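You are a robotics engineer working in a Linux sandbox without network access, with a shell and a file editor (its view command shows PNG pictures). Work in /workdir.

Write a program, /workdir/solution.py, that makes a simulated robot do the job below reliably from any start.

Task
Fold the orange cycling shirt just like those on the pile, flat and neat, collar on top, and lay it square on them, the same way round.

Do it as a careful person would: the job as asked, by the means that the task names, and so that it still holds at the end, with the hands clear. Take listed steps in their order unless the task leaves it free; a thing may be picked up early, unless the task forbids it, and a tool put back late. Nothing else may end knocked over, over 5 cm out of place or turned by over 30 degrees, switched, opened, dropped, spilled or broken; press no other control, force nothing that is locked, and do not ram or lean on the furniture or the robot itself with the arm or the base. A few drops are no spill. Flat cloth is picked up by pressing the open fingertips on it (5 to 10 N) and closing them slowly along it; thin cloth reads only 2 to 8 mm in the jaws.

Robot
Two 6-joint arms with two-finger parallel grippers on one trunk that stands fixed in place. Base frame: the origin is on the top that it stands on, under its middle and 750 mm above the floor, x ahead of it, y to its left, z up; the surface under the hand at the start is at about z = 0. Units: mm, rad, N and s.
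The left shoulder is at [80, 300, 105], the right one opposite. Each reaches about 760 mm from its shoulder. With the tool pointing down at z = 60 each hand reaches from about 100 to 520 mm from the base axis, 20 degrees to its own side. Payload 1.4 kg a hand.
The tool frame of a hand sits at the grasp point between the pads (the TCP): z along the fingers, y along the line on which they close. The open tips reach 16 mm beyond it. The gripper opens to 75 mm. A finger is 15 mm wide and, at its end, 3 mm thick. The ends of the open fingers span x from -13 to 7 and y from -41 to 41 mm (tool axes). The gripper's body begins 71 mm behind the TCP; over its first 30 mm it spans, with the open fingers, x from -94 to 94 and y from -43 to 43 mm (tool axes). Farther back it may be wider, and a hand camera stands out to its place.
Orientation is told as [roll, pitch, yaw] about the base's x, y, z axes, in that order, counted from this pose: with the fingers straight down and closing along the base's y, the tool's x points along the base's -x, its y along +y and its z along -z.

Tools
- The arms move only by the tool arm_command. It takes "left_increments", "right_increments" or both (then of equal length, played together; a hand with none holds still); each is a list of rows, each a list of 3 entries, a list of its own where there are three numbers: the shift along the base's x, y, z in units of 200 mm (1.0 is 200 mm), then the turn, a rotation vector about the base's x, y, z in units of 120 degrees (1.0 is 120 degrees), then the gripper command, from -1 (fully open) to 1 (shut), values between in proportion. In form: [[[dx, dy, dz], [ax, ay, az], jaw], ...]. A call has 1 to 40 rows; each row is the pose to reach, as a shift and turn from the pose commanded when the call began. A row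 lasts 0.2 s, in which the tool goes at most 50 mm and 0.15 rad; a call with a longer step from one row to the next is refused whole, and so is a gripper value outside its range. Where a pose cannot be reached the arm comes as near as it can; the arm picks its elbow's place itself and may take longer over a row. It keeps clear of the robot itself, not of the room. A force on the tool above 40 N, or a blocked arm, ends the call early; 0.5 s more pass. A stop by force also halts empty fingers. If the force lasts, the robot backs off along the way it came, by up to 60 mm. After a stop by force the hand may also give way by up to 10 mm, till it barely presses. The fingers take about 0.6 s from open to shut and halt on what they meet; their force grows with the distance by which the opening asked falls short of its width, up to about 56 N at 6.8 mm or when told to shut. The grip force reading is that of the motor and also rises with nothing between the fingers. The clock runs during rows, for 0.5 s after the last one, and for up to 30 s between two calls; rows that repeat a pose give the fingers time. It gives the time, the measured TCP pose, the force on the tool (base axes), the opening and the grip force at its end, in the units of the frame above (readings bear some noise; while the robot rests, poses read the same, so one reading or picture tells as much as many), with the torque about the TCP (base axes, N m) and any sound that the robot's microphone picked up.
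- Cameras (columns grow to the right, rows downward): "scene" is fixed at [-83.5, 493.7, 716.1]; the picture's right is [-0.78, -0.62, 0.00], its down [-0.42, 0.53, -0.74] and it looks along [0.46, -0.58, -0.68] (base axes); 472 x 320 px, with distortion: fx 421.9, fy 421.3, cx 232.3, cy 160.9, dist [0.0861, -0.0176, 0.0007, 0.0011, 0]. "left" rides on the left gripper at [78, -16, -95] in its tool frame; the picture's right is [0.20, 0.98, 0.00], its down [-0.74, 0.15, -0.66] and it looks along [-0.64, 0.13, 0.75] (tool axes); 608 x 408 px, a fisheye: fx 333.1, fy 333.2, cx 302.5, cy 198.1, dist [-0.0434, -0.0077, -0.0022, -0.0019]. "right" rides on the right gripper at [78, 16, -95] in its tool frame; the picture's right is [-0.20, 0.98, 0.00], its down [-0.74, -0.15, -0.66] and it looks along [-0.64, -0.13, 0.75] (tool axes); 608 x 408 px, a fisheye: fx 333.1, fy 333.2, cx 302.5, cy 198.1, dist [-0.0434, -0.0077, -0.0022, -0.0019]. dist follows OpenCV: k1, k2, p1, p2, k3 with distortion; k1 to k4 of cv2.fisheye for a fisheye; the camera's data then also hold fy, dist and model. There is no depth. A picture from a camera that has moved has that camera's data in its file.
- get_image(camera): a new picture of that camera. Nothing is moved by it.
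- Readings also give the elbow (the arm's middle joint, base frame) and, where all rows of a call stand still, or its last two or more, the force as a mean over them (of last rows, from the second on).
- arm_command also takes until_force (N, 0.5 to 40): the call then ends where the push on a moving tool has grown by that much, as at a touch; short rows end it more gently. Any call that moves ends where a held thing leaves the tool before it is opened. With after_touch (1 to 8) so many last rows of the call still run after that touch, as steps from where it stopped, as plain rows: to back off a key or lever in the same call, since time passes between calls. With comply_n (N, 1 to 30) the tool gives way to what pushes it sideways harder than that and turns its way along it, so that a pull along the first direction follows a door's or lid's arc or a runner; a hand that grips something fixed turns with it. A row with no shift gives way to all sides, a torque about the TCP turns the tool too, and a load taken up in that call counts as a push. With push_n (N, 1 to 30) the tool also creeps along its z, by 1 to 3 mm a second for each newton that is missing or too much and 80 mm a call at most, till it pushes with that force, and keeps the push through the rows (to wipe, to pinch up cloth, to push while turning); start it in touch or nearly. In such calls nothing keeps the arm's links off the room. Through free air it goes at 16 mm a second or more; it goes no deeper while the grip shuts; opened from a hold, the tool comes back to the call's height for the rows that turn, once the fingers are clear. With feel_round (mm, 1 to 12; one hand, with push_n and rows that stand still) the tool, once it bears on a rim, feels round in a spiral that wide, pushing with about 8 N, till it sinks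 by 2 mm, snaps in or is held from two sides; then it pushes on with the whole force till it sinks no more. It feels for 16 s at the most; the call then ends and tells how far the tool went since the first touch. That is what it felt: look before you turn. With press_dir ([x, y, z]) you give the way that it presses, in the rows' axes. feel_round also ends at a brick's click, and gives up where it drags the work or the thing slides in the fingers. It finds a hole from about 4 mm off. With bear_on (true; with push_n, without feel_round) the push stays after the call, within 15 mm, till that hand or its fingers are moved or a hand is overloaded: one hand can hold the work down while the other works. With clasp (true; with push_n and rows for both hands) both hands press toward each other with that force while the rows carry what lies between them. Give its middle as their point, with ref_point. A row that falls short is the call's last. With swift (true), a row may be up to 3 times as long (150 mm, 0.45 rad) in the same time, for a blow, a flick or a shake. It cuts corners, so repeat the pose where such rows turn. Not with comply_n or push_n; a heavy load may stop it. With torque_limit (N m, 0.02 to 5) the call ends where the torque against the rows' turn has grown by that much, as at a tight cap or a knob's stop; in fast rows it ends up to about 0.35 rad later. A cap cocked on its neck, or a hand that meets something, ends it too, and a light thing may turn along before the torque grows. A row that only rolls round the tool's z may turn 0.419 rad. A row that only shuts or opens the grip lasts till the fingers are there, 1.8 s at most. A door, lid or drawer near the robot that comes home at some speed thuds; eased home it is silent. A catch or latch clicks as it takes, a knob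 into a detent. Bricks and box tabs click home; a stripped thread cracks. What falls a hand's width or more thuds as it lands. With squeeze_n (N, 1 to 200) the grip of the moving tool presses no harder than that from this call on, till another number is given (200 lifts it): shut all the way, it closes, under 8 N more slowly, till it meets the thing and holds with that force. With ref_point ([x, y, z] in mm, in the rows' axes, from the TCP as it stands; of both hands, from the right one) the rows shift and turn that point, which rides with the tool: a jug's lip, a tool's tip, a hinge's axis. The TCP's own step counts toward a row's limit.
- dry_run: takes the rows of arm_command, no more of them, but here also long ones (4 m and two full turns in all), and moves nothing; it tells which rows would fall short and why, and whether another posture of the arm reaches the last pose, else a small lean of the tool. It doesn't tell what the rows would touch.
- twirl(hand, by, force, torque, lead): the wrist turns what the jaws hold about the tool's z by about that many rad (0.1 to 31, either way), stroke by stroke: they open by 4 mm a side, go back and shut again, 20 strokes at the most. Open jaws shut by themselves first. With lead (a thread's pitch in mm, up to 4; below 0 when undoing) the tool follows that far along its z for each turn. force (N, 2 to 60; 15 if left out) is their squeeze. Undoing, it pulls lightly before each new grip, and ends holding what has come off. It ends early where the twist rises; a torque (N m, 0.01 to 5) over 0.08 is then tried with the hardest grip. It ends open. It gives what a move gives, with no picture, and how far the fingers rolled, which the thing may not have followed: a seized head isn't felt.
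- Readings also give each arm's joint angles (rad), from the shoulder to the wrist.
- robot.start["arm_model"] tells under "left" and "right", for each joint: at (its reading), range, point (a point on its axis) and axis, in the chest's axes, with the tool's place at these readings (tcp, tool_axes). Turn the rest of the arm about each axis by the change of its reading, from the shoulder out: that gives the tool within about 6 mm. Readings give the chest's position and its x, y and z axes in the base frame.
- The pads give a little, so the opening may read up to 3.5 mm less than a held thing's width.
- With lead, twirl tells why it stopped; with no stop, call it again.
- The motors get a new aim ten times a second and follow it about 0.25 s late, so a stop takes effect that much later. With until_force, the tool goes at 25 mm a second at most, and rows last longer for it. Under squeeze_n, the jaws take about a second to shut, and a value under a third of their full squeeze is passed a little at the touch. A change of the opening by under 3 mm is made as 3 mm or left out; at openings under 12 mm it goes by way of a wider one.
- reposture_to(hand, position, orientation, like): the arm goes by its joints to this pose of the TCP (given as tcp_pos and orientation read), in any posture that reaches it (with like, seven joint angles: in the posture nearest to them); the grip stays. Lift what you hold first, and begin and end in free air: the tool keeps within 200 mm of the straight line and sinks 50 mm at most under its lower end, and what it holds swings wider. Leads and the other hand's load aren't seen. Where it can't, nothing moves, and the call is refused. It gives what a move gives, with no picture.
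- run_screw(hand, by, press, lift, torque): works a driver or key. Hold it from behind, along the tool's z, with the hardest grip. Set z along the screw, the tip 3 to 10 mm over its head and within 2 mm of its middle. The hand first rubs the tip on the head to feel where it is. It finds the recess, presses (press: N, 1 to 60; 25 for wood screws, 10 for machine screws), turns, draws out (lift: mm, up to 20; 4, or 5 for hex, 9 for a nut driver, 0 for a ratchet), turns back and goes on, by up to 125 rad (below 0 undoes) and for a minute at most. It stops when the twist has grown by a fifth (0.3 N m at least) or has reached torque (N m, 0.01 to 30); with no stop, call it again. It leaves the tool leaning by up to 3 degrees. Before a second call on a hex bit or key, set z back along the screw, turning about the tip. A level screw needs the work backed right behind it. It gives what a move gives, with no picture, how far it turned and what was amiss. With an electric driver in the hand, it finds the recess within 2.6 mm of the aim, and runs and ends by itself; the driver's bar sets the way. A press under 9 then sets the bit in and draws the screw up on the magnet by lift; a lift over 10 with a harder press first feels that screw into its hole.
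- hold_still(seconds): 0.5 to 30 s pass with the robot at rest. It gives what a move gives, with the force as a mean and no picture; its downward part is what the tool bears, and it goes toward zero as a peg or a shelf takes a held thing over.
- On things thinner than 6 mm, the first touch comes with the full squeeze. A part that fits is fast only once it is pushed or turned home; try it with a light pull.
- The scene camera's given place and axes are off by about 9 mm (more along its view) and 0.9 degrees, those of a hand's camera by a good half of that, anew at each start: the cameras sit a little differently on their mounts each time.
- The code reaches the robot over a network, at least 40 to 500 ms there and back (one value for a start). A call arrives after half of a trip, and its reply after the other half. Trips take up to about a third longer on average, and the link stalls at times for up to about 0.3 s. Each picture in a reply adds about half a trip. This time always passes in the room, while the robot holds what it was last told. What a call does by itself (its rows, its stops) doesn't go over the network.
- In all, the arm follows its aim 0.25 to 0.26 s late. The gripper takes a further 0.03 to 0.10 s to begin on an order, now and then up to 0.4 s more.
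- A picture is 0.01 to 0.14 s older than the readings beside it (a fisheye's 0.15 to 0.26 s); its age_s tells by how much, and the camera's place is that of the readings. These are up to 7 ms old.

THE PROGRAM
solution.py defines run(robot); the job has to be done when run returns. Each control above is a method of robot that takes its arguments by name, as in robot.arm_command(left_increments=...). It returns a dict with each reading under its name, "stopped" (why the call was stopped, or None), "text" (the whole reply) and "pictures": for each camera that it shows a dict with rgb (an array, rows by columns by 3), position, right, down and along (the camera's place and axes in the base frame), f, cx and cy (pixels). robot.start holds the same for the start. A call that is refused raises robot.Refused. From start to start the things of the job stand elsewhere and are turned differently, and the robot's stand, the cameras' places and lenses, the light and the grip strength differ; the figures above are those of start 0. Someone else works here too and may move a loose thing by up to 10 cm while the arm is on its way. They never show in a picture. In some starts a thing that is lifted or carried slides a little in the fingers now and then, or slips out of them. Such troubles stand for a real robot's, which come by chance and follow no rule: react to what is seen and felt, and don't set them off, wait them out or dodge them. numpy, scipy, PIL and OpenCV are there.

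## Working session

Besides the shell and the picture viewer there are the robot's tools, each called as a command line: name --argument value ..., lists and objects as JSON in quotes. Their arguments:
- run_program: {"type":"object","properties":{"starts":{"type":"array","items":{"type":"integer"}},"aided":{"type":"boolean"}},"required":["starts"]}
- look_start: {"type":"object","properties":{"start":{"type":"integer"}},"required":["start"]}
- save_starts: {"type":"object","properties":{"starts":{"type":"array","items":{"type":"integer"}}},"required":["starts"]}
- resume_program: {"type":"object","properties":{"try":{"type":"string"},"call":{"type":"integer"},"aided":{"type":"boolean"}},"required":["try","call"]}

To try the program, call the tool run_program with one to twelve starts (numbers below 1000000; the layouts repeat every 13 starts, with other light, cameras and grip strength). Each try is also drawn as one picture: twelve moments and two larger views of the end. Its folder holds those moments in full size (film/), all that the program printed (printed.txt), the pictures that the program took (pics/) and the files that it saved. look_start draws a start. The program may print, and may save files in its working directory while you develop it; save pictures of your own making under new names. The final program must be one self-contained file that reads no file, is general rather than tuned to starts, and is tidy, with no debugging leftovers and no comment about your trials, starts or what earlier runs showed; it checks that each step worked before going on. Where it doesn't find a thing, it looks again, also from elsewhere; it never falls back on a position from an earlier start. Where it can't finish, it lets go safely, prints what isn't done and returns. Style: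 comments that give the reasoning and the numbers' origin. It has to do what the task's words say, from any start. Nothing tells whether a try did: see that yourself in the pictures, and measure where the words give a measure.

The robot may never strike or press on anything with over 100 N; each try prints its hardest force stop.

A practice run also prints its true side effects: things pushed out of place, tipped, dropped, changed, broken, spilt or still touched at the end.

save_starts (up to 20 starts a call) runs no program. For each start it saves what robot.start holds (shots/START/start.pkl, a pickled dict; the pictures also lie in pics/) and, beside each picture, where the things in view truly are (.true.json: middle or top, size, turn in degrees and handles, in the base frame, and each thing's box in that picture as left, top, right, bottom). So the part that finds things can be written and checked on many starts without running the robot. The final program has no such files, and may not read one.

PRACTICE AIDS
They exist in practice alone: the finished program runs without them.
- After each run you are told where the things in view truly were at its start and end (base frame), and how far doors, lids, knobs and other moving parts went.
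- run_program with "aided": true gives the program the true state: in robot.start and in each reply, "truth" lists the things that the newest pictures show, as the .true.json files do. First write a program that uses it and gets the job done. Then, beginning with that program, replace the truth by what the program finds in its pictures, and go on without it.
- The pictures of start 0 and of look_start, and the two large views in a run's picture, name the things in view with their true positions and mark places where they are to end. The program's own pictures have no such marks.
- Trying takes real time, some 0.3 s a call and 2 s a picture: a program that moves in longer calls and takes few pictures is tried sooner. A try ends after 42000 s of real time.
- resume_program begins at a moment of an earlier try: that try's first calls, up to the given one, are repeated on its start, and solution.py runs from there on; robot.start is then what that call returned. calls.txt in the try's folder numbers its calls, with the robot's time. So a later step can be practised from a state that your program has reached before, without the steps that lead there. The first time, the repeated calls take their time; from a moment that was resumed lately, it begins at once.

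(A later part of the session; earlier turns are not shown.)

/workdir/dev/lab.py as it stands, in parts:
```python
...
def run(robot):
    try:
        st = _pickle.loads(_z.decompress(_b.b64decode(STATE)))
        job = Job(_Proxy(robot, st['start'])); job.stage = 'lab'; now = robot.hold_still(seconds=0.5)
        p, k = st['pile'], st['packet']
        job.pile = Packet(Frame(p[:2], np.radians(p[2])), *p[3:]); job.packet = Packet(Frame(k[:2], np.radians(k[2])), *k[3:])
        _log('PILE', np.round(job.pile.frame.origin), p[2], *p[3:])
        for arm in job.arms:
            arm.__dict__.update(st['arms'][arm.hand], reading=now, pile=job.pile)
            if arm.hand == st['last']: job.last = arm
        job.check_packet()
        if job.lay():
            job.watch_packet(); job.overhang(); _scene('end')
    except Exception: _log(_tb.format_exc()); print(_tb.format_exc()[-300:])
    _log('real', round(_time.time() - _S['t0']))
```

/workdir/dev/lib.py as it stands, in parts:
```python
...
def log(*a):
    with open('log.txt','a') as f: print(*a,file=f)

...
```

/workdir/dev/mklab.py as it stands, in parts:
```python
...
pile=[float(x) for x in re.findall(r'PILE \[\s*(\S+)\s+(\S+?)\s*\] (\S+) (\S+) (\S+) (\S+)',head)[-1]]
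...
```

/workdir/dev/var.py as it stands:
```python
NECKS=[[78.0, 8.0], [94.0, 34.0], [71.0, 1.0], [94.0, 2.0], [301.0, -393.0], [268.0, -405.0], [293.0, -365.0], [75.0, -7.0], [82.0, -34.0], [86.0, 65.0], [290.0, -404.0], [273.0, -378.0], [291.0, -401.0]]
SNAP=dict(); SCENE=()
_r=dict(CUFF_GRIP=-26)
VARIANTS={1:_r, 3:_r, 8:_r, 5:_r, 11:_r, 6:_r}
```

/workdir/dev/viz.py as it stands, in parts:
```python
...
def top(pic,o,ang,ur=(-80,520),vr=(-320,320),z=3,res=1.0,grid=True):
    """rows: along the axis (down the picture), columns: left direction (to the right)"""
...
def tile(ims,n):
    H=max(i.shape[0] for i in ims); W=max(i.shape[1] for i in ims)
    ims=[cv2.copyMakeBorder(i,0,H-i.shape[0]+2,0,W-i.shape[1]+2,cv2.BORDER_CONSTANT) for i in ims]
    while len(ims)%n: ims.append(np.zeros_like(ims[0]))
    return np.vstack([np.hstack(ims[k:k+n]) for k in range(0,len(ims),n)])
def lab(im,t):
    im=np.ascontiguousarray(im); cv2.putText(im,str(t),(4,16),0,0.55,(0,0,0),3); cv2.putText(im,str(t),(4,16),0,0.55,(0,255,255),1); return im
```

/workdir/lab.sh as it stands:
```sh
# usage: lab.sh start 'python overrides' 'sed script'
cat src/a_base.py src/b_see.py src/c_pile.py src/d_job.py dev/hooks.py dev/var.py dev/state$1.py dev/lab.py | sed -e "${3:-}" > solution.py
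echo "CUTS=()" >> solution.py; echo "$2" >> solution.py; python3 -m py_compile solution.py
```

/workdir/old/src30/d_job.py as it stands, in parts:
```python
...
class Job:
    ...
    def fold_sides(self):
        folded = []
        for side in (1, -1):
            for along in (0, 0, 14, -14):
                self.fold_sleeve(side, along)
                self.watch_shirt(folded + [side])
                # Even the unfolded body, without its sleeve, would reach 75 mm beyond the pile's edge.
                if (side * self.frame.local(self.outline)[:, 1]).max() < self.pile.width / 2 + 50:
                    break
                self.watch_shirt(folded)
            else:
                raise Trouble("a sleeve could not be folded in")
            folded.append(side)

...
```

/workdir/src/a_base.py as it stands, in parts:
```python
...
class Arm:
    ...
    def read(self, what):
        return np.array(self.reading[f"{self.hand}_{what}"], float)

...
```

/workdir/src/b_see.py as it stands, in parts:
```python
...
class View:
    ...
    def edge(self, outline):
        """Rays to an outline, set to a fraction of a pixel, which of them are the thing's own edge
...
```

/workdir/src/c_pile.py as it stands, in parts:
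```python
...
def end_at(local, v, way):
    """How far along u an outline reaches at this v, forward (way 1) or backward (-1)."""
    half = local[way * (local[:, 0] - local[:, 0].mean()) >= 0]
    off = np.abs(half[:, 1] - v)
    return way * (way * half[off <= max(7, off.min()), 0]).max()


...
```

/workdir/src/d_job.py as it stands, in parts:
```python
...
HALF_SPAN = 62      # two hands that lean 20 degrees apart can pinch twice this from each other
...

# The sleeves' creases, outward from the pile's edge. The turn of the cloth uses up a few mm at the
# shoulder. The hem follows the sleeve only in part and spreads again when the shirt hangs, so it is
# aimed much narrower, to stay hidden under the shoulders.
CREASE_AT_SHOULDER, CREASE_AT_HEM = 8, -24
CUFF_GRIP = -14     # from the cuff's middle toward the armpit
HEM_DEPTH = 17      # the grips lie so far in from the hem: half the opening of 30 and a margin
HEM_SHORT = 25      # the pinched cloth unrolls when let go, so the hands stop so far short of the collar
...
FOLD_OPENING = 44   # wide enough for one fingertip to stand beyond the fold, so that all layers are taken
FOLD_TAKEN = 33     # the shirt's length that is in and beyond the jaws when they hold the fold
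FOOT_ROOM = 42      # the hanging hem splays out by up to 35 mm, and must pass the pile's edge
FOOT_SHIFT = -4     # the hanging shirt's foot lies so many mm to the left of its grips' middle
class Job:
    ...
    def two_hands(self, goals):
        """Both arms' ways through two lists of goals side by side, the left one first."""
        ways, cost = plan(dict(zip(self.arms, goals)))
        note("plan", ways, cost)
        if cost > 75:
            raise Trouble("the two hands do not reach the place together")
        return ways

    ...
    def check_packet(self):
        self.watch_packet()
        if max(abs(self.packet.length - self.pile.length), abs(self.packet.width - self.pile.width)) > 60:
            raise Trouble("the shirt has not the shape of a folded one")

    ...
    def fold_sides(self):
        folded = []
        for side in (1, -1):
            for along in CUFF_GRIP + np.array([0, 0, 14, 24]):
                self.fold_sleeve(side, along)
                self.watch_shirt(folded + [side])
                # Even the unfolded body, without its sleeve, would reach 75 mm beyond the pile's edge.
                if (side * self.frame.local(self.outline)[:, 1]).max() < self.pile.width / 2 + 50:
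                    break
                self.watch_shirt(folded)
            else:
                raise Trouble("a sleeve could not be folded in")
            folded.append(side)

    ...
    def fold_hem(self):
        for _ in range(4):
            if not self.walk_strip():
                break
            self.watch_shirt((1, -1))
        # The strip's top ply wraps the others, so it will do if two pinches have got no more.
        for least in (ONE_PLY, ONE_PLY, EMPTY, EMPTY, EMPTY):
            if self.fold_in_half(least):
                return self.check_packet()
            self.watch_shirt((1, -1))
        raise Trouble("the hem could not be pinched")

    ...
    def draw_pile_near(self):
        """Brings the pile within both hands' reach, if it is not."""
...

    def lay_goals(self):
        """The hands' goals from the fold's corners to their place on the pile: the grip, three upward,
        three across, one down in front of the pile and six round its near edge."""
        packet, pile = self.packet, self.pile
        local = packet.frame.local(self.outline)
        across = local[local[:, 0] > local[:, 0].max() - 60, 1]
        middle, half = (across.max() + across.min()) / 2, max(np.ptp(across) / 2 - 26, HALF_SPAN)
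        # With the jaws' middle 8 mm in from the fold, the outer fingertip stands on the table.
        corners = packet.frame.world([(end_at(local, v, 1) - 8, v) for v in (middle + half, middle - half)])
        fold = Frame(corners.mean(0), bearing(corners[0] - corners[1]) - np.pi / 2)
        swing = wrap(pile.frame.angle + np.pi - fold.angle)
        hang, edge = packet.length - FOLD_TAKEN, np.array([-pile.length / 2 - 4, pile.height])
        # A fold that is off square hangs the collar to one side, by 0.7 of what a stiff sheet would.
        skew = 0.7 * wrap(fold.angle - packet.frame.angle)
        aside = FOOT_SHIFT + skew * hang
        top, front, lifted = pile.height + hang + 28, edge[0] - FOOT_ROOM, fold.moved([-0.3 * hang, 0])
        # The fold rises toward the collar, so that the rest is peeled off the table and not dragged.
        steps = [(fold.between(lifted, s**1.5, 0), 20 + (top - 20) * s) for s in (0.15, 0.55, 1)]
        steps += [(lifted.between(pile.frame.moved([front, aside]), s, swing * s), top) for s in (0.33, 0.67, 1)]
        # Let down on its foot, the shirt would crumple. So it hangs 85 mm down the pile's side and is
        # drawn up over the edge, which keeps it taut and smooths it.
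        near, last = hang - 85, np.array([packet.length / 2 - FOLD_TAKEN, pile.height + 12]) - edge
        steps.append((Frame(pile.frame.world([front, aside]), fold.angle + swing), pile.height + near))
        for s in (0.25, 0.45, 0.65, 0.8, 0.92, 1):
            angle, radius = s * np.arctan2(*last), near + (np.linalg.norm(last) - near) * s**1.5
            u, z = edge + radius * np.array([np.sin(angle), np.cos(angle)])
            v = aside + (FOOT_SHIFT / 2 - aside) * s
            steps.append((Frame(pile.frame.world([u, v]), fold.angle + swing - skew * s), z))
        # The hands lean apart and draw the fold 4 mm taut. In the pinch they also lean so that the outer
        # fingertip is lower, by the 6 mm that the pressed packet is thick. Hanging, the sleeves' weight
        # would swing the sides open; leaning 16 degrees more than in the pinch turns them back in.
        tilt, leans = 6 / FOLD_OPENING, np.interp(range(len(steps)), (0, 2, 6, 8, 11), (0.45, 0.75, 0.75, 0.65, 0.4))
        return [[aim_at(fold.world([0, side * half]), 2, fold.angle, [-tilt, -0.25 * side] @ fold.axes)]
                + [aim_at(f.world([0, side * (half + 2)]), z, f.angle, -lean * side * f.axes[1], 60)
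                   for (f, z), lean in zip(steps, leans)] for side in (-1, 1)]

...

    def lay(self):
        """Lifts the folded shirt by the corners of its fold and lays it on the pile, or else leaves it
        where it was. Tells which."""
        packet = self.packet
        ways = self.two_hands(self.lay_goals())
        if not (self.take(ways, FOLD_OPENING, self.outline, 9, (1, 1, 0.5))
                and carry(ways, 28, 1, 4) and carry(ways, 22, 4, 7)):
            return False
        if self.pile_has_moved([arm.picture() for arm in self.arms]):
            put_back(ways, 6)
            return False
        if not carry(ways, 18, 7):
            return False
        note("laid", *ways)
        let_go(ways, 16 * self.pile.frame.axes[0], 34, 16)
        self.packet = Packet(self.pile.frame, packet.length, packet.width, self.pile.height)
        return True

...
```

View /workdir/dev/m023.png

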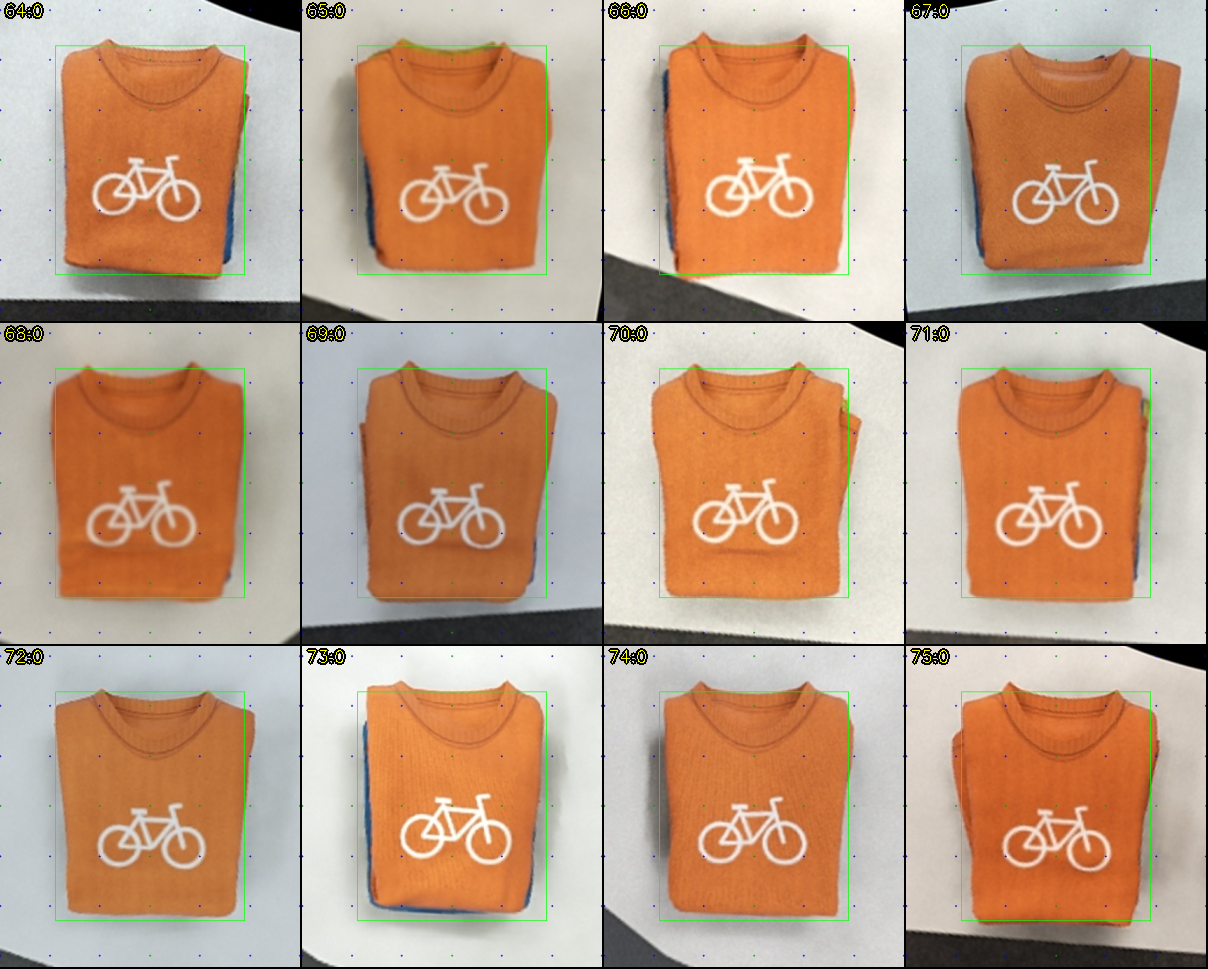

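View /workdir/dev/m030.png

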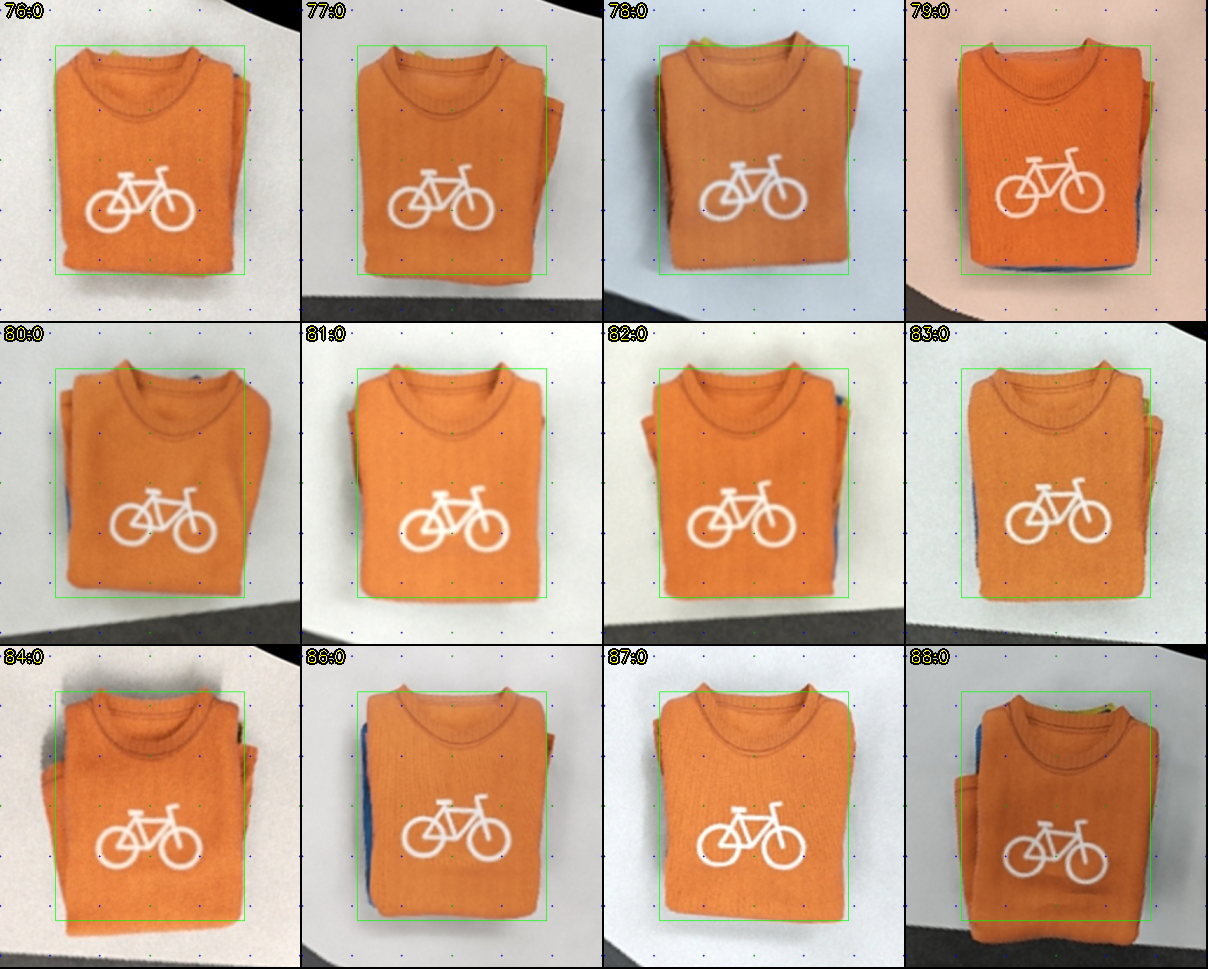

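```bash
cd /workdir; cat > dev/prepost.py <<'EOF'
exec(open('/workdir/dev/viz.py').read())
# usage: prepost.py run starts scale cols : last pack (mirrored, as it would lie when turned over) beside first final
ims=[]; r=sys.argv[1]; sc=float(sys.argv[3])
for s in sys.argv[2].split(','):
    ps=sorted(glob.glob(f'/workdir/runs/{r}_start{s}/v*pack.jpg')); fs=sorted(glob.glob(f'/workdir/runs/{r}_start{s}/v*final.jpg'))
    for f,m in ((ps[-1],1),(fs[0] if fs else None,0)):
        im=cv2.imread(f) if f else np.zeros((458,429,3),np.uint8)
        if m: im=im[:,::-1].copy()
        c=lambda u,v:(int((v+150)/.7),int((u+160)/.7))
        cv2.rectangle(im,c(-114.5,-94.5),c(114.5,94.5),(0,255,0),1)
        ims.append(lab(cv2.resize(im[20:-20,30:-30],None,fx=sc,fy=sc,interpolation=cv2.INTER_AREA),f'{s}'))
m=tile(ims,int(sys.argv[4])); cv2.imwrite('/workdir/dev/m.png',m); print(m.shape)
EOF
python3 dev/prepost.py 031 89,90,91,92,93,94,95,96,97,98,99,101 0.66 6
```

```text
(1112, 1476, 3)
```

View /workdir/dev/m.png

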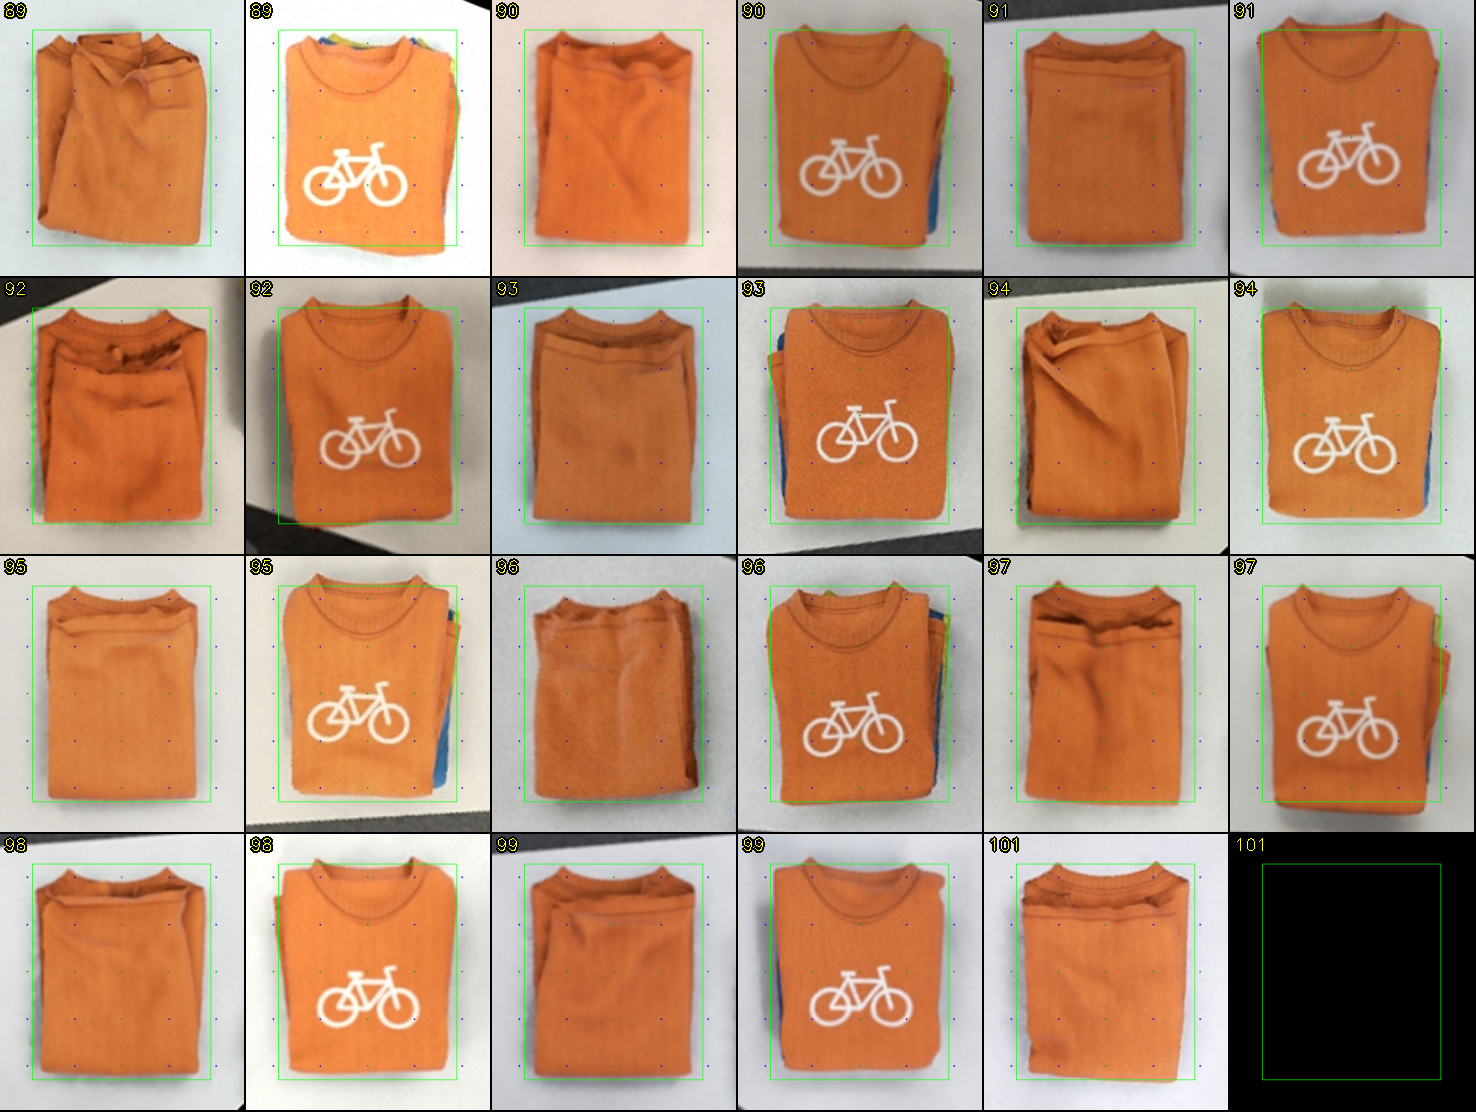

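```bash
cd /workdir; cat dev/strips.py; echo; for r in 023 030 031; do echo == $r; python3 dev/strips.py $r 2>&1 | tail -16; done; grep -h VARIANT runs/030_*/log.txt | sort | uniq -c
```

```text
exec(open('/workdir/dev/viz.py').read())
# usage: strips.py runs(comma) : the strip after both sleeves, by layout
ims=[]
for r in sys.argv[1].split(','):
    ds={int(d.split('start')[1])%13:d for d in glob.glob(f'/workdir/runs/{r}_start*')}
    for L in range(13):
        f=glob.glob(ds[L]+'/v03_top.jpg') if L in ds else []
        im=cv2.imread(f[0])[20:510,70:310] if f else np.zeros((490,240,3),np.uint8)
        ims.append(lab(cv2.resize(im,None,fx=.62,fy=.62,interpolation=cv2.INTER_AREA),f"L{L} {ds[L].split('start')[1] if L in ds else ''}"))
m=tile(ims,13); cv2.imwrite('/workdir/dev/m.png',m); print(m.shape)

== 023
(306, 1963, 3)
== 030
(306, 1963, 3)
== 031
(306, 1963, 3)
      1 VARIANT 1 {'CREASE_AT_SHOULDER': 8, 'CREASE_AT_HEM': -18}
      1 VARIANT 10 None
      1 VARIANT 11 {'CREASE_AT_SHOULDER': 8, 'CREASE_AT_HEM': -18}
      1 VARIANT 12 None
      1 VARIANT 2 None
      2 VARIANT 3 {'CREASE_AT_SHOULDER': 8, 'CREASE_AT_HEM': -18}
      1 VARIANT 4 None
      1 VARIANT 5 {'CREASE_AT_SHOULDER': 8, 'CREASE_AT_HEM': -18}
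      1 VARIANT 6 None
      1 VARIANT 8 {'CREASE_AT_SHOULDER': 8, 'CREASE_AT_HEM': -18}
      1 VARIANT 9 None
```

```bash
cd /workdir; cat dev/meas.py | head -40; cat > dev/widths.py <<'EOF'
exec(open('/workdir/dev/viz.py').read())
import re
def org(im):
    h,s,v=np.moveaxis(cv2.cvtColor(cv2.GaussianBlur(im,(0,0),1).astype(np.float32)/255,cv2.COLOR_BGR2HSV),-1,0)
    m=(((h<33)|(h>352))&(s>0.42)&(v>0.2)).astype(np.uint8)
    n,l,st,_=cv2.connectedComponentsWithStats(m); m=(l==1+st[1:,4].argmax()).astype(np.uint8)
    return m
def edges(m,rows,res,c0):
    out=[]
    for r in rows:
        c=np.nonzero(m[r-3:r+4].max(0))[0]; out.append((c.min()*res+c0,c.max()*res+c0) if len(c) else (np.nan,np.nan))
    return np.array(out)
for r in sys.argv[1].split(','):
    A=[]
    for d in sorted(glob.glob(f'/workdir/runs/{r}_start*')):
        try:
            L=open(d+'/log.txt').read(); var=re.findall('VARIANT (.*)',L)[0]
            t=sorted(glob.glob(d+'/v*top.jpg'))[1]; e=edges(org(cv2.imread(t)),[50+u for u in (35,100,215,330,400)],1,-190)
            p=sorted(glob.glob(d+'/v*pack.jpg'))[-1]; ep=edges(org(cv2.imread(p)),[int((160+u)/.7) for u in (-75,-40,20,85)],.7,-150)
            f=sorted(glob.glob(d+'/v*final.jpg'))[0]; ef=edges(org(cv2.imread(f)),[int((160+u)/.7) for u in (-90,-50,20,85)],.7,-150)
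            row=np.r_[e[:,1],-e[:,0],np.ptp(ep,axis=1),np.ptp(ef,axis=1)]; A.append(row)
            print(d[-11:],'strip+',e[:,1].round(),'strip-',-e[:,0].round(),'pack',np.ptp(ep,axis=1).round(),'final',np.ptp(ef,axis=1).round(),var[:12])
        except Exception as x: print(d,x)
    print('mean',np.nanmean(A,0).round()); print('sd  ',np.nanstd(A,0).round())
EOF
python3 dev/widths.py 023,030,031
```

```text
"""usage: meas.py run [idx] : outline of the stacked shirt in the pile's frame, from the saved view"""
import pickle,glob,re,sys,types
exec(open('/workdir/src/a_base.py').read()); exec(open('/workdir/src/b_see.py').read()); exec(open('/workdir/src/c_pile.py').read())
class V(View):
    def __init__(s,d): s.rgb=d['lens']['rgb']; s.lens=d['lens']; s.p=d['pose']; s.shut=d['shut']; s.arm=types.SimpleNamespace(hand=d['hand'])
    def pose(s,error=None): return s.p
def measure(d):
    vs=pickle.load(open(d+'/views.pkl','rb')); L=open(d+'/log.txt').read()
    n=len(re.findall('PACKET',L[:L.index('MISFIT')])); pk=[i for i,v in enumerate(vs) if v['tag']=='packet'][n-1]
    m=[float(x) for x in re.findall(r'PILE \[\s*(\S+)\s+(\S+?)\s*\] (\S+)',L[:L.index('MISFIT')])[-1]]
    view=V(vs[pk]); e=view.shirt_edge(); return Frame(m[:2],np.radians(m[2])).local(view.on_plane(e[0][e[1]],50))
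if __name__=='__main__':
  for d in sorted(glob.glob('/workdir/runs/'+sys.argv[1]+'_*'),key=lambda d:(open(d+'/log.txt').readline(),d)):
    try: l=measure(d)
    except Exception as ex: print(d[-7:],'-',ex); continue
    us=(-85,-55,-25,20,60,95); S=np.array([[end_at(l[:,::-1],u,w) for u in us] for w in (-1,1)])
    r=cv2.minAreaRect(l.astype(np.float32)); fill=cv2.contourArea(l.astype(np.float32))/r[1][0]/r[1][1]
    print(d[-7:].replace('tart',''),'L',S[0].round().astype(int),'R',S[1].round().astype(int),'box u %.0f %.0f v %.0f %.0f'%(l[:,0].min(),l[:,0].max(),l[:,1].min(),l[:,1].max()),'size %.0f x %.0f fill %.2f'%(*sorted(r[1]),fill), re.sub(r"'snap.*|[' {}]|VARIANT",'',open(d+'/log.txt').readline().strip())[:70])
023_start64 strip+ [79 77 73 68 66] strip- [83 83 82 84 85] pack [163. 160. 158. 162.] final [184. 183. 165. 158.] 12 None
023_start65 strip+ [78 78 74 70 69] strip- [81 86 86 88 87] pack [167. 172. 169. 162.] final [191. 192. 172. 160.] 3 None
023_start66 strip+ [76 77 72 65 64] strip- [89 89 87 85 81] pack [164. 165. 163. 161.] final [183. 188. 177. 166.] 1 {'RELAY': 
023_start67 strip+ [80 84 90 92 96] strip- [83 81 73 65 58] pack [168. 169. 170. 164.] final [210. 208. 185. 165.] 2 None
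023_start68 strip+ [87 90 89 93 93] strip- [86 84 81 71 63] pack [178. 177. 175. 172.] final [189. 192. 180. 171.] 3 None
023_start69 strip+ [83 84 83 87 91] strip- [74 74 67 64 61] pack [161. 163. 158. 153.] final [181. 192. 174. 162.] 4 None
023_start70 strip+ [80 78 76 69 65] strip- [87 88 90 92 93] pack [168. 169. 165. 170.] final [189. 204. 179. 174.] 5 {'RELAY': 
023_start71 strip+ [83 81 80 78 76] strip- [88 87 83 84 86] pack [172. 171. 167. 167.] final [180. 188. 174. 167.] 6 None
023_start72 strip+ [90 87 81 78 77] strip- [95 91 86 86 86] pack [179. 178. 171. 166.] final [197. 190. 176. 168.] 7 None
023_start73 strip+ [85 88 82 79 77] strip- [78 79 81 82 81] pack [169. 168. 163. 164.] final [174. 172. 162. 155.] 8 None
023_start74 strip+ [82 83 87 85 82] strip- [86 84 79 80 82] pack [166. 164. 163. 167.] final [183. 187. 172. 169.] 9 {'RELAY': 
023_start75 strip+ [76 75 72 67 62] strip- [88 87 86 88 91] pack [164. 162. 161. 163.] final [193. 205. 178. 167.] 10 None
mean [ 82.  82.  80.  78.  76.  85.  84.  82.  81.  80. 168. 168. 165. 164.
 188. 192. 174. 165.]
sd   [ 4.  5.  6. 10. 11.  5.  5.  6.  9. 11.  5.  5.  5.  4.  9. 10.  6.  5.]
030_start76 strip+ [ 91  91  95 102 107] strip- [85 80 75 67 61] pack [185. 174. 174. 174.] final [175. 192. 178. 167.] 11 {'CREASE_
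030_start77 strip+ [84 83 82 84 85] strip- [93 91 91 89 88] pack [176. 177. 176. 174.] final [181. 205. 184. 168.] 12 None
030_start78 strip+ [93 95 95 97 99] strip- [81 77 77 76 75] pack [178. 176. 176. 175.] final [197. 197. 178. 176.] 3 {'CREASE_A
030_start79 strip+ [77 80 83 76 70] strip- [85 82 76 81 81] pack [164. 167. 167. 166.] final [184. 194. 175. 169.] 1 {'CREASE_A
030_start80 strip+ [ 99  98 105 113 120] strip- [87 86 78 64 57] pack [190. 185. 182. 176.] final [198. 206. 186. 175.] 2 None
030_start81 strip+ [92 92 91 91 90] strip- [83 82 79 79 79] pack [173. 174. 169. 171.] final [184. 190. 175. 178.] 3 {'CREASE_A
030_start82 strip+ [83 84 84 83 82] strip- [86 86 87 91 94] pack [169. 172. 176. 176.] final [181. 202. 180. 168.] 4 None
030_start83 strip+ [78 75 71 66 62] strip- [ 91  93  94 101 103] pack [170. 170. 168. 169.] final [170. 192. 173. 166.] 5 {'CREASE_A
030_start84 strip+ [88 89 92 92 93] strip- [83 82 78 84 89] pack [170. 179. 183. 180.] final [172. 194. 198. 181.] 6 None
030_start86 strip+ [ 93  92  92 101 108] strip- [72 74 73 63 55] pack [174. 169. 167. 164.] final [177. 182. 168. 168.] 8 {'CREASE_A
030_start87 strip+ [ 88  91  95 101 104] strip- [87 84 78 76 72] pack [176. 174. 172. 176.] final [190. 196. 178. 177.] 9 None
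030_start88 strip+ [86 85 88 88 85] strip- [73 79 82 85 89] pack [160. 172. 175. 173.] final [150. 178. 192. 180.] 10 None
mean [ 88.  88.  89.  91.  92.  84.  83.  81.  80.  79. 174. 174. 174. 173.
 180. 194. 180. 173.]
sd   [ 6.  6.  8. 12. 16.  6.  5.  6. 11. 15.  8.  5.  5.  4. 12.  8.  8.  5.]
/workdir/runs/031_start101 list index out of range
031_start89 strip+ [77 77 74 73 72] strip- [94 91 84 81 82] pack [174. 177. 174. 171.] final [170. 178. 176. 166.] 11 {'CUFF_GR
031_start90 strip+ [86 87 88 87 87] strip- [80 75 68 65 62] pack [164. 163. 160. 162.] final [177. 188. 168. 155.] 12 None
031_start91 strip+ [88 87 88 87 84] strip- [80 78 72 64 59] pack [169. 167. 163. 162.] final [184. 181. 164. 156.] 0 None
031_start92 strip+ [81 77 68 68 67] strip- [96 96 95 90 81] pack [179. 178. 175. 167.] final [181. 183. 171. 169.] 1 {'CUFF_GRI
031_start93 strip+ [ 92  92  93 100 105] strip- [84 84 76 68 57] pack [167. 173. 172. 164.] final [175. 195. 174. 169.] 2 None
031_start94 strip+ [88 88 88 84 81] strip- [87 85 73 69 66] pack [174. 174. 167. 162.] final [188. 186. 170. 162.] 3 {'CUFF_GRI
031_start95 strip+ [78 77 70 65 61] strip- [79 79 81 85 88] pack [158. 158. 154. 156.] final [172. 183. 162. 148.] 4 None
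031_start96 strip+ [85 85 90 96 98] strip- [79 77 71 62 57] pack [165. 163. 167. 171.] final [167. 185. 167. 161.] 5 {'CUFF_GRI
031_start97 strip+ [77 75 72 70 69] strip- [84 86 84 84 86] pack [160. 160. 160. 163.] final [174. 187. 174. 162.] 6 {'CUFF_GRI
031_start98 strip+ [87 86 87 94 98] strip- [92 87 78 70 60] pack [177. 174. 169. 165.] final [181. 190. 173. 168.] 7 None
031_start99 strip+ [86 85 88 96 99] strip- [84 82 75 64 55] pack [172. 167. 166. 164.] final [178. 176. 166. 164.] 8 {'CUFF_GRI
mean [ 84.  83.  82.  84.  84.  85.  84.  78.  73.  68. 169. 169. 166. 164.
 177. 185. 170. 162.]
sd   [ 5.  5.  9. 12. 14.  6.  6.  7. 10. 12.  7.  7.  6.  4.  6.  5.  4.  6.]
```

```bash
cd /workdir; cp -r src old/src31; python3 - <<'EOF'
p='src/d_job.py'; s=open(p).read()
def rep(a,b):
    global s
    assert s.count(a)==1,(a,s.count(a)); s=s.replace(a,b)
rep('''# The sleeves' creases, outward from the pile's edge. The turn of the cloth uses up a few mm at the
# shoulder. The hem follows the sleeve only in part and spreads again when the shirt hangs, so it is
# aimed much narrower, to stay hidden under the shoulders.
CREASE_AT_SHOULDER, CREASE_AT_HEM = 8, -24
CUFF_GRIP = -14     # from the cuff's middle toward the armpit
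''','''# The sleeves' creases, outward from the pile's edge. The turn of the cloth uses up some 10 mm of them.
# The hem spreads by 15 mm a side while the shirt hangs, so it is aimed narrower, to stay hidden.
CREASE_AT_SHOULDER, CREASE_AT_HEM = 13, -24
''')
rep("for along in CUFF_GRIP + np.array([0, 0, 14, 24]):","for along in (0, 0, 14, -14):")
rep('''    def lay_goals(self):
        """The hands' goals from the fold's corners to their place on the pile: the grip, three upward,
        three across, one down in front of the pile and six round its near edge."""''',
'''    def lay_goals(self, deeper):
        """The hands' goals from the fold's corners to their place on the pile: the grip, three upward,
        three across, one down in front of the pile and six round its near edge. A `deeper` grip lies so
        many mm farther from the fold, and half as many from the side."""''')
rep("max(np.ptp(across) / 2 - 26, HALF_SPAN)\n","max(np.ptp(across) / 2 - 26, HALF_SPAN) - deeper / 2\n")
rep("end_at(local, v, 1) - 8, v) for v in (middle + half, middle - half)])","end_at(local, v, 1) - 8 - deeper, v) for v in (middle + half, middle - half)])")
rep("hang, edge = packet.length - FOLD_TAKEN, np.array","hang, edge = packet.length - FOLD_TAKEN - deeper, np.array")
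rep("np.array([packet.length / 2 - FOLD_TAKEN, pile.height + 12])","np.array([hang - packet.length / 2, pile.height + 12])")
rep('''        tilt, leans = 6 / FOLD_OPENING, np.interp(range(len(steps)), (0, 2, 6, 8, 11), (0.45, 0.75, 0.75, 0.65, 0.4))
''','''        tilt = max(6 - deeper, 0) / FOLD_OPENING
        leans = np.interp(range(len(steps)), (0, 2, 6, 8, 11), (0.45, 0.75, 0.75, 0.65, 0.4))
''')
rep("def lay(self):","def lay(self, deeper):")
rep("self.two_hands(self.lay_goals())","self.two_hands(self.lay_goals(deeper))")
rep('''        for _ in range(4):
            self.draw_pile_near()
            self.check_packet()
            if self.lay():''','''        # A fingertip may slip off the packet's edge, so further tries bear more on the cloth.
        for deeper in DEPTHS:
            self.draw_pile_near()
            self.check_packet()
            if self.lay(deeper):''')
rep("FOOT_ROOM = 42 ","DEPTHS = (0, 5, 5, 10, 10)\nFOOT_ROOM = 42 ")
open(p,'w').write(s)
p='dev/lab.py'; s=open(p).read(); rep("if job.lay():","if job.lay(DEPTHS[0]):"); open(p,'w').write(s)
p='dev/var.py'; s=open(p).read(); s=s[:s.index('_r=')]+'VARIANTS={}\n'; open(p,'w').write(s)
EOF
python3 dev/mklab.py 031_start101 101; sh lab.sh 101 'DEPTHS=(5,); SNAP=dict(lay=("shut","pinched"))' ''
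```

```text
left 2 [ 1.000e-03  1.000e-03  1.000e-03 -7.966e+00 -7.400e-01 -1.195e+00] [8.22105204e-07]
right 7 [-6.000e-03 -6.000e-03  1.000e-03  1.454e+00 -2.714e+00 -2.400e+00] [0.07762883]
98 191.6 s get_image
 [274.0, 134.0, 47.5, 225.0, 180.0, 42.0] ('right', '409.', '-125.', '192.5', '229.0', '168.0')
```

resume_program --try "031_start101" --call 97

```text
start 101: the program ran to its end; ended at 215 s after 12 calls; force stops 0; side effects: bike shirt is still touched; picture: runs/033_start101/film.png
truly, at the start (base frame, mm): orange cycling shirt middle [448.0, -278.0, 2.0], its own corners (two of the hem, then the upper outer ends) [[526.0, -3.0, 2.0], [733.0, -264.0, 2.0], [516.0, -546.0, 3.0], [202.0, -151.0, 3.0]], the middle of its top edge [290.0, -404.0, 2.0], 100% lying open; folded blue shirt middle [266.0, 142.0, 31.0], turned 139.0 degrees; folded yellow shirt middle [253.0, 136.0, 10.0], turned 136.0 degrees
truly, at the end (base frame, mm): orange cycling shirt middle [391.0, -127.0, 12.0], its own corners (two of the hem, then the upper outer ends) [[492.0, -150.0, 20.0], [460.0, -80.0, 17.0], [445.0, -165.0, 15.0], [416.0, -48.0, 9.0]], the middle of its top edge [505.0, -99.0, 2.0], 25% lying open; folded blue shirt middle [266.0, 142.0, 31.0], turned 139.0 degrees; folded yellow shirt middle [253.0, 136.0, 10.0], turned 136.0 degrees
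truly, parts that move: olive e-bike rear brake lever turns from 0 (shut) to 24 (open) degrees: -0 at the start, -0 to -0 on the way, -0 at the end
, hand=view.arm.hand, lens=view.lens, pose=view.pose(), shut=view.shut, origin=frame.origin, angle=frame.angle))
                                                                                                                  ^^^^^^^^^^^^
AttributeError: 'NoneType' object has no attribute 'origin'
```

```bash
cd /workdir; tail -22 runs/033_start101/log.txt | cut -c1-200 | head -12; sed -i "s/        job.check_packet()/        job.frame = job.packet.frame; job.check_packet()/" dev/lab.py; sh lab.sh 101 'DEPTHS=(5,); SNAP=dict(lay=("pinched",))' ''
```

```text
       ~~~~~~~^^^^^^^^^^^
  File "solution.py", line 1783, in g
    self.stage = name; _log('==', name); out = fn(self, *a, **k)
                                               ~~^^^^^^^^^^^^^^^
  File "solution.py", line 1645, in lay
    if not (self.take(ways, FOLD_OPENING, self.outline, 9, (1, 1, 0.5))
            ~~~~~~~~~^^^^^^^^^^^^^^^^^^^^^^^^^^^^^^^^^^^^^^^^^^^^^^^^^^
  File "solution.py", line 1282, in take
    if pinch(grips, opening, least):
       ~~~~~^^^^^^^^^^^^^^^^^^^^^^^
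  File "solution.py", line 903, in pinch
    note("shut", *grips)
```

resume_program --try "031_start101" --call 97

```text
start 101: the program ran to its end; ended at 241 s after 25 calls; force stops 0; side effects: none; picture: runs/034_start101/film.png
truly, at the start (base frame, mm): orange cycling shirt middle [448.0, -278.0, 2.0], its own corners (two of the hem, then the upper outer ends) [[526.0, -3.0, 2.0], [733.0, -264.0, 2.0], [516.0, -546.0, 3.0], [202.0, -151.0, 3.0]], the middle of its top edge [290.0, -404.0, 2.0], 100% lying open; folded blue shirt middle [266.0, 142.0, 31.0], turned 139.0 degrees; folded yellow shirt middle [253.0, 136.0, 10.0], turned 136.0 degrees
truly, at the end (base frame, mm): orange cycling shirt middle [274.0, 143.0, 54.0], its own corners (two of the hem, then the upper outer ends) [[253.0, 40.0, 46.0], [196.0, 111.0, 47.0], [283.0, 67.0, 56.0], [187.0, 148.0, 59.0]], the middle of its top edge [184.0, 60.0, 41.0], 28% lying open; olive e-bike rear brake lever middle [9.0, -475.0, 332.0], turned to -0.0 degrees (shut 0.0, open 24.0); folded blue shirt middle [266.0, 142.0, 31.0], turned 139.0 degrees
truly, parts that move: olive e-bike rear brake lever turns from 0 (shut) to 24 (open) degrees: -0 at the start, -0 to -0 on the way, -0 at the end
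```

```bash
cd /workdir; grep -v PLANDETAIL runs/034_start101/log.txt | cut -c1-170; ls runs/034_start101; python3 - <<'EOF'
exec(open('/workdir/dev/viz.py').read())
fs=sorted(glob.glob('/workdir/runs/034_start101/v*.jpg'))
ims=[lab(cv2.resize(cv2.imread(f),(420,420*cv2.imread(f).shape[0]//cv2.imread(f).shape[1])),f[-16:]) for f in fs]
H=max(i.shape[0] for i in ims); ims=[np.pad(i,((0,H-i.shape[0]),(0,0),(0,0))) for i in ims]
cv2.imwrite('/workdir/dev/m.png',tile(ims,3))
EOF
```

```text
PILE [274. 134.] 47.5 225.0 180.0 42.0
 t=193.8 r n=2 tip [ 472. -172.  369.] err [-0. -5.  6.] lean 42 hd -15 F [ 0.1 -1.   0.9] gap 0.0 q [0.1 0.3 0.7 1.5 1.3 1.9] sw  
NOTCH 16.61 0.06
PACKET right [ 409. -125.] 192.6 229.0 168.0
== lay
PLAN lr 18.5
 t=202.8 r n=4 tip [ 336. -207.  118.] err [10. -1.  6.] lean 19 hd 13 F [ 1.  -0.2 -0.1] gap 43.5 q [-0.   0.1  1.8  1.3  1.2  1.3] sw  
 t=205.0 l n=7 tip [289. -84. 114.] err [-8.  6.  1.] lean 29 hd 15 F [-2.2  1.7 -1.6] gap 44.0 q [ 1.   0.3  1.5  0.9  1.5 -0.3] sw  
 t=206.4 l n=2 tip [293. -90.  61.] err [-3.  0.  4.] lean 25 hd 15 F [ 1.2 -1.5  2.2] gap 44.0 q [ 1.   0.4  1.5  0.8  1.5 -0.3]   
 t=206.4 r n=2 tip [ 330. -204.   69.] err [ 3.  1. 12.] lean 19 hd 13 F [ 1.3 -0.2  2.4] gap 43.5 q [-0.   0.1  2.   1.1  1.2  1.3]   
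INPLACE left 66 [5.87 5.72] 1.48
INPLACE right 86 [-2.1 -6.9] 0.77
 t=208.8 l n=1 tip [304. -87.  40.] err [-1. -2.  5.] lean 24 hd 15 F [-1.4  0.8  1.6] gap 44.0 q [ 1.   0.5  1.5  0.7  1.5 -0.3]   
 t=208.8 r n=1 tip [ 323. -210.   45.] err [ 2.  4. 12.] lean 19 hd 13 F [ 0.8 -0.5  2.2] gap 43.5 q [-0.   0.1  2.1  1.   1.2  1.3]   
 t=210.8 l n=5 tip [306. -86.   6.] err [-0. -1.  4.] lean 23 hd 15 F [-2.2  1.8  1.7] gap 44.0 q [ 1.   0.5  1.6  0.6  1.5 -0.3]   
 t=210.8 r n=5 tip [ 323. -212.   13.] err [ 1.  2. 13.] lean 19 hd 14 F [-1.2  0.2  2.7] gap 43.5 q [-0.   0.2  2.1  0.9  1.2  1.3]   
 t=215.3 l n=18 tip [309. -80.  -0.] err [ 22. -24.  28.] lean 22 hd 15 F [ 2.  -1.5 10.5] gap 5.8 q [ 1.   0.5  1.6  0.6  1.5 -0.3]   
 t=215.3 r n=18 tip [ 321. -216.   12.] err [ 4. 13. 21.] lean 18 hd 14 F [0.4 1.6 7. ] gap 4.6 q [-0.   0.2  2.1  0.9  1.3  1.3]   
 t=217.2 l n=5 tip [308. -84.  17.] err [ 1.  1. -9.] lean 23 hd 15 F [ 0.1  1.2 -2.1] gap 5.8 q [ 1.   0.5  1.5  0.7  1.5 -0.3]   
 t=217.2 r n=5 tip [ 317. -214.   28.] err [-5. -0.  2.] lean 19 hd 14 F [-0.4  1.3 -1.5] gap 4.4 q [-0.   0.1  2.1  1.   1.3  1.3]   
GAP lay 5.8 4.4
 t=221.3 l n=11 tip [355. -76. 252.] err [-2. -5. -8.] lean 42 hd 14 F [-2.6  2.  -4.6] gap 5.6 q [ 0.9  0.3  1.   1.1  1.5 -0.5]   
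 t=221.3 r n=11 tip [ 374. -198.  264.] err [-5. -2.  3.] lean 42 hd 14 F [-3.6  2.4 -2.6] gap 4.2 q [-0.2  0.1  1.3  1.6  0.8  1.1]   
 t=225.1 l n=15 tip [121.  55. 261.] err [-0. -4.  0.] lean 36 hd 45 F [ 1.8 -1.1  0.4] gap 5.4 q [ 1.4 -0.4  1.6  1.3  1.8  0.6]   
 t=225.1 r n=15 tip [206. -24. 268.] err [-6. -0.  7.] lean 42 hd 48 F [-2.1 -0.3 -1.1] gap 4.1 q [0.6 0.  1.5 1.5 0.9 1.3]   
BARE [ 8.43 12.29]
 t=232.1 l n=25 tip [284. 227.  58.] err [ 1. -4.  3.] lean 30 hd 45 F [ 0.2 -1.5  1.7] gap 5.4 q [ 0.7 -0.3  2.4  0.8  2.  -0.2]   
 t=232.1 r n=25 tip [364. 145.  71.] err [-7. -2. 17.] lean 26 hd 43 F [-5.3 -5.9  1.5] gap 4.1 q [0.8 0.9 0.7 1.3 1.2 1.6]   
 t=234.2 l n=5 tip [300. 254.  65.] err [-4. -1. -3.] lean 36 hd 44 F [-0.9  1.5 -1.5] gap 34.3 q [ 0.6 -0.3  2.4  0.7  2.1 -0.3]   
 t=234.2 r n=5 tip [390. 169.  75.] err [-3.  0.  6.] lean 31 hd 40 F [-1.1 -1.3  0.1] gap 34.3 q [0.8 1.  0.7 1.1 1.1 1.6]   
 t=235.7 l n=2 tip [291. 263. 117.] err [-2. -2. -3.] lean 38 hd 44 F [-0.4  1.6 -2.1] gap 34.3 q [ 0.7 -0.3  2.2  1.   2.2 -0.3]   
 t=235.7 r n=2 tip [400. 160. 114.] err [-4.  1. -6.] lean 34 hd 39 F [6.2 5.2 1.5] gap 34.3 q [0.7 0.9 0.8 1.1 1.1 1.6]   
 t=237.7 r n=6 tip [ 349. -363.  222.] err [-2. -1.  2.] lean 26 hd 78 F [2.5 0.1 2.8] gap 34.3 q [-0.2 -0.1  1.5  1.3  1.6 -0. ] sw  
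 t=240.3 l n=9 tip [354. 146. 452.] err [ 4. -2. -1.] lean 56 hd -166 F [-0.9 -1.4 -2.4] gap 0.0 q [ 0.2 -0.1  0.9  1.4  1.3  1.9] sw  
NOTCH 11.49 -4.79
PACKET left [274. 125.] 42.7 242.0 180.0
MISFIT [10.  2. -5.  1.] [  5.   2.  -0.  -1. -10. -20.] [-6.93 -6.41] -0.08
real 547
calls.txt
film
film.png
log.txt
moves.pkl
pics
printed.txt
solution.py
v01_pack.jpg
v02_lay_pinchedl.jpg
v03_lay_pinchedr.jpg
v04_final.jpg
v05_endS.jpg
views.pkl
```

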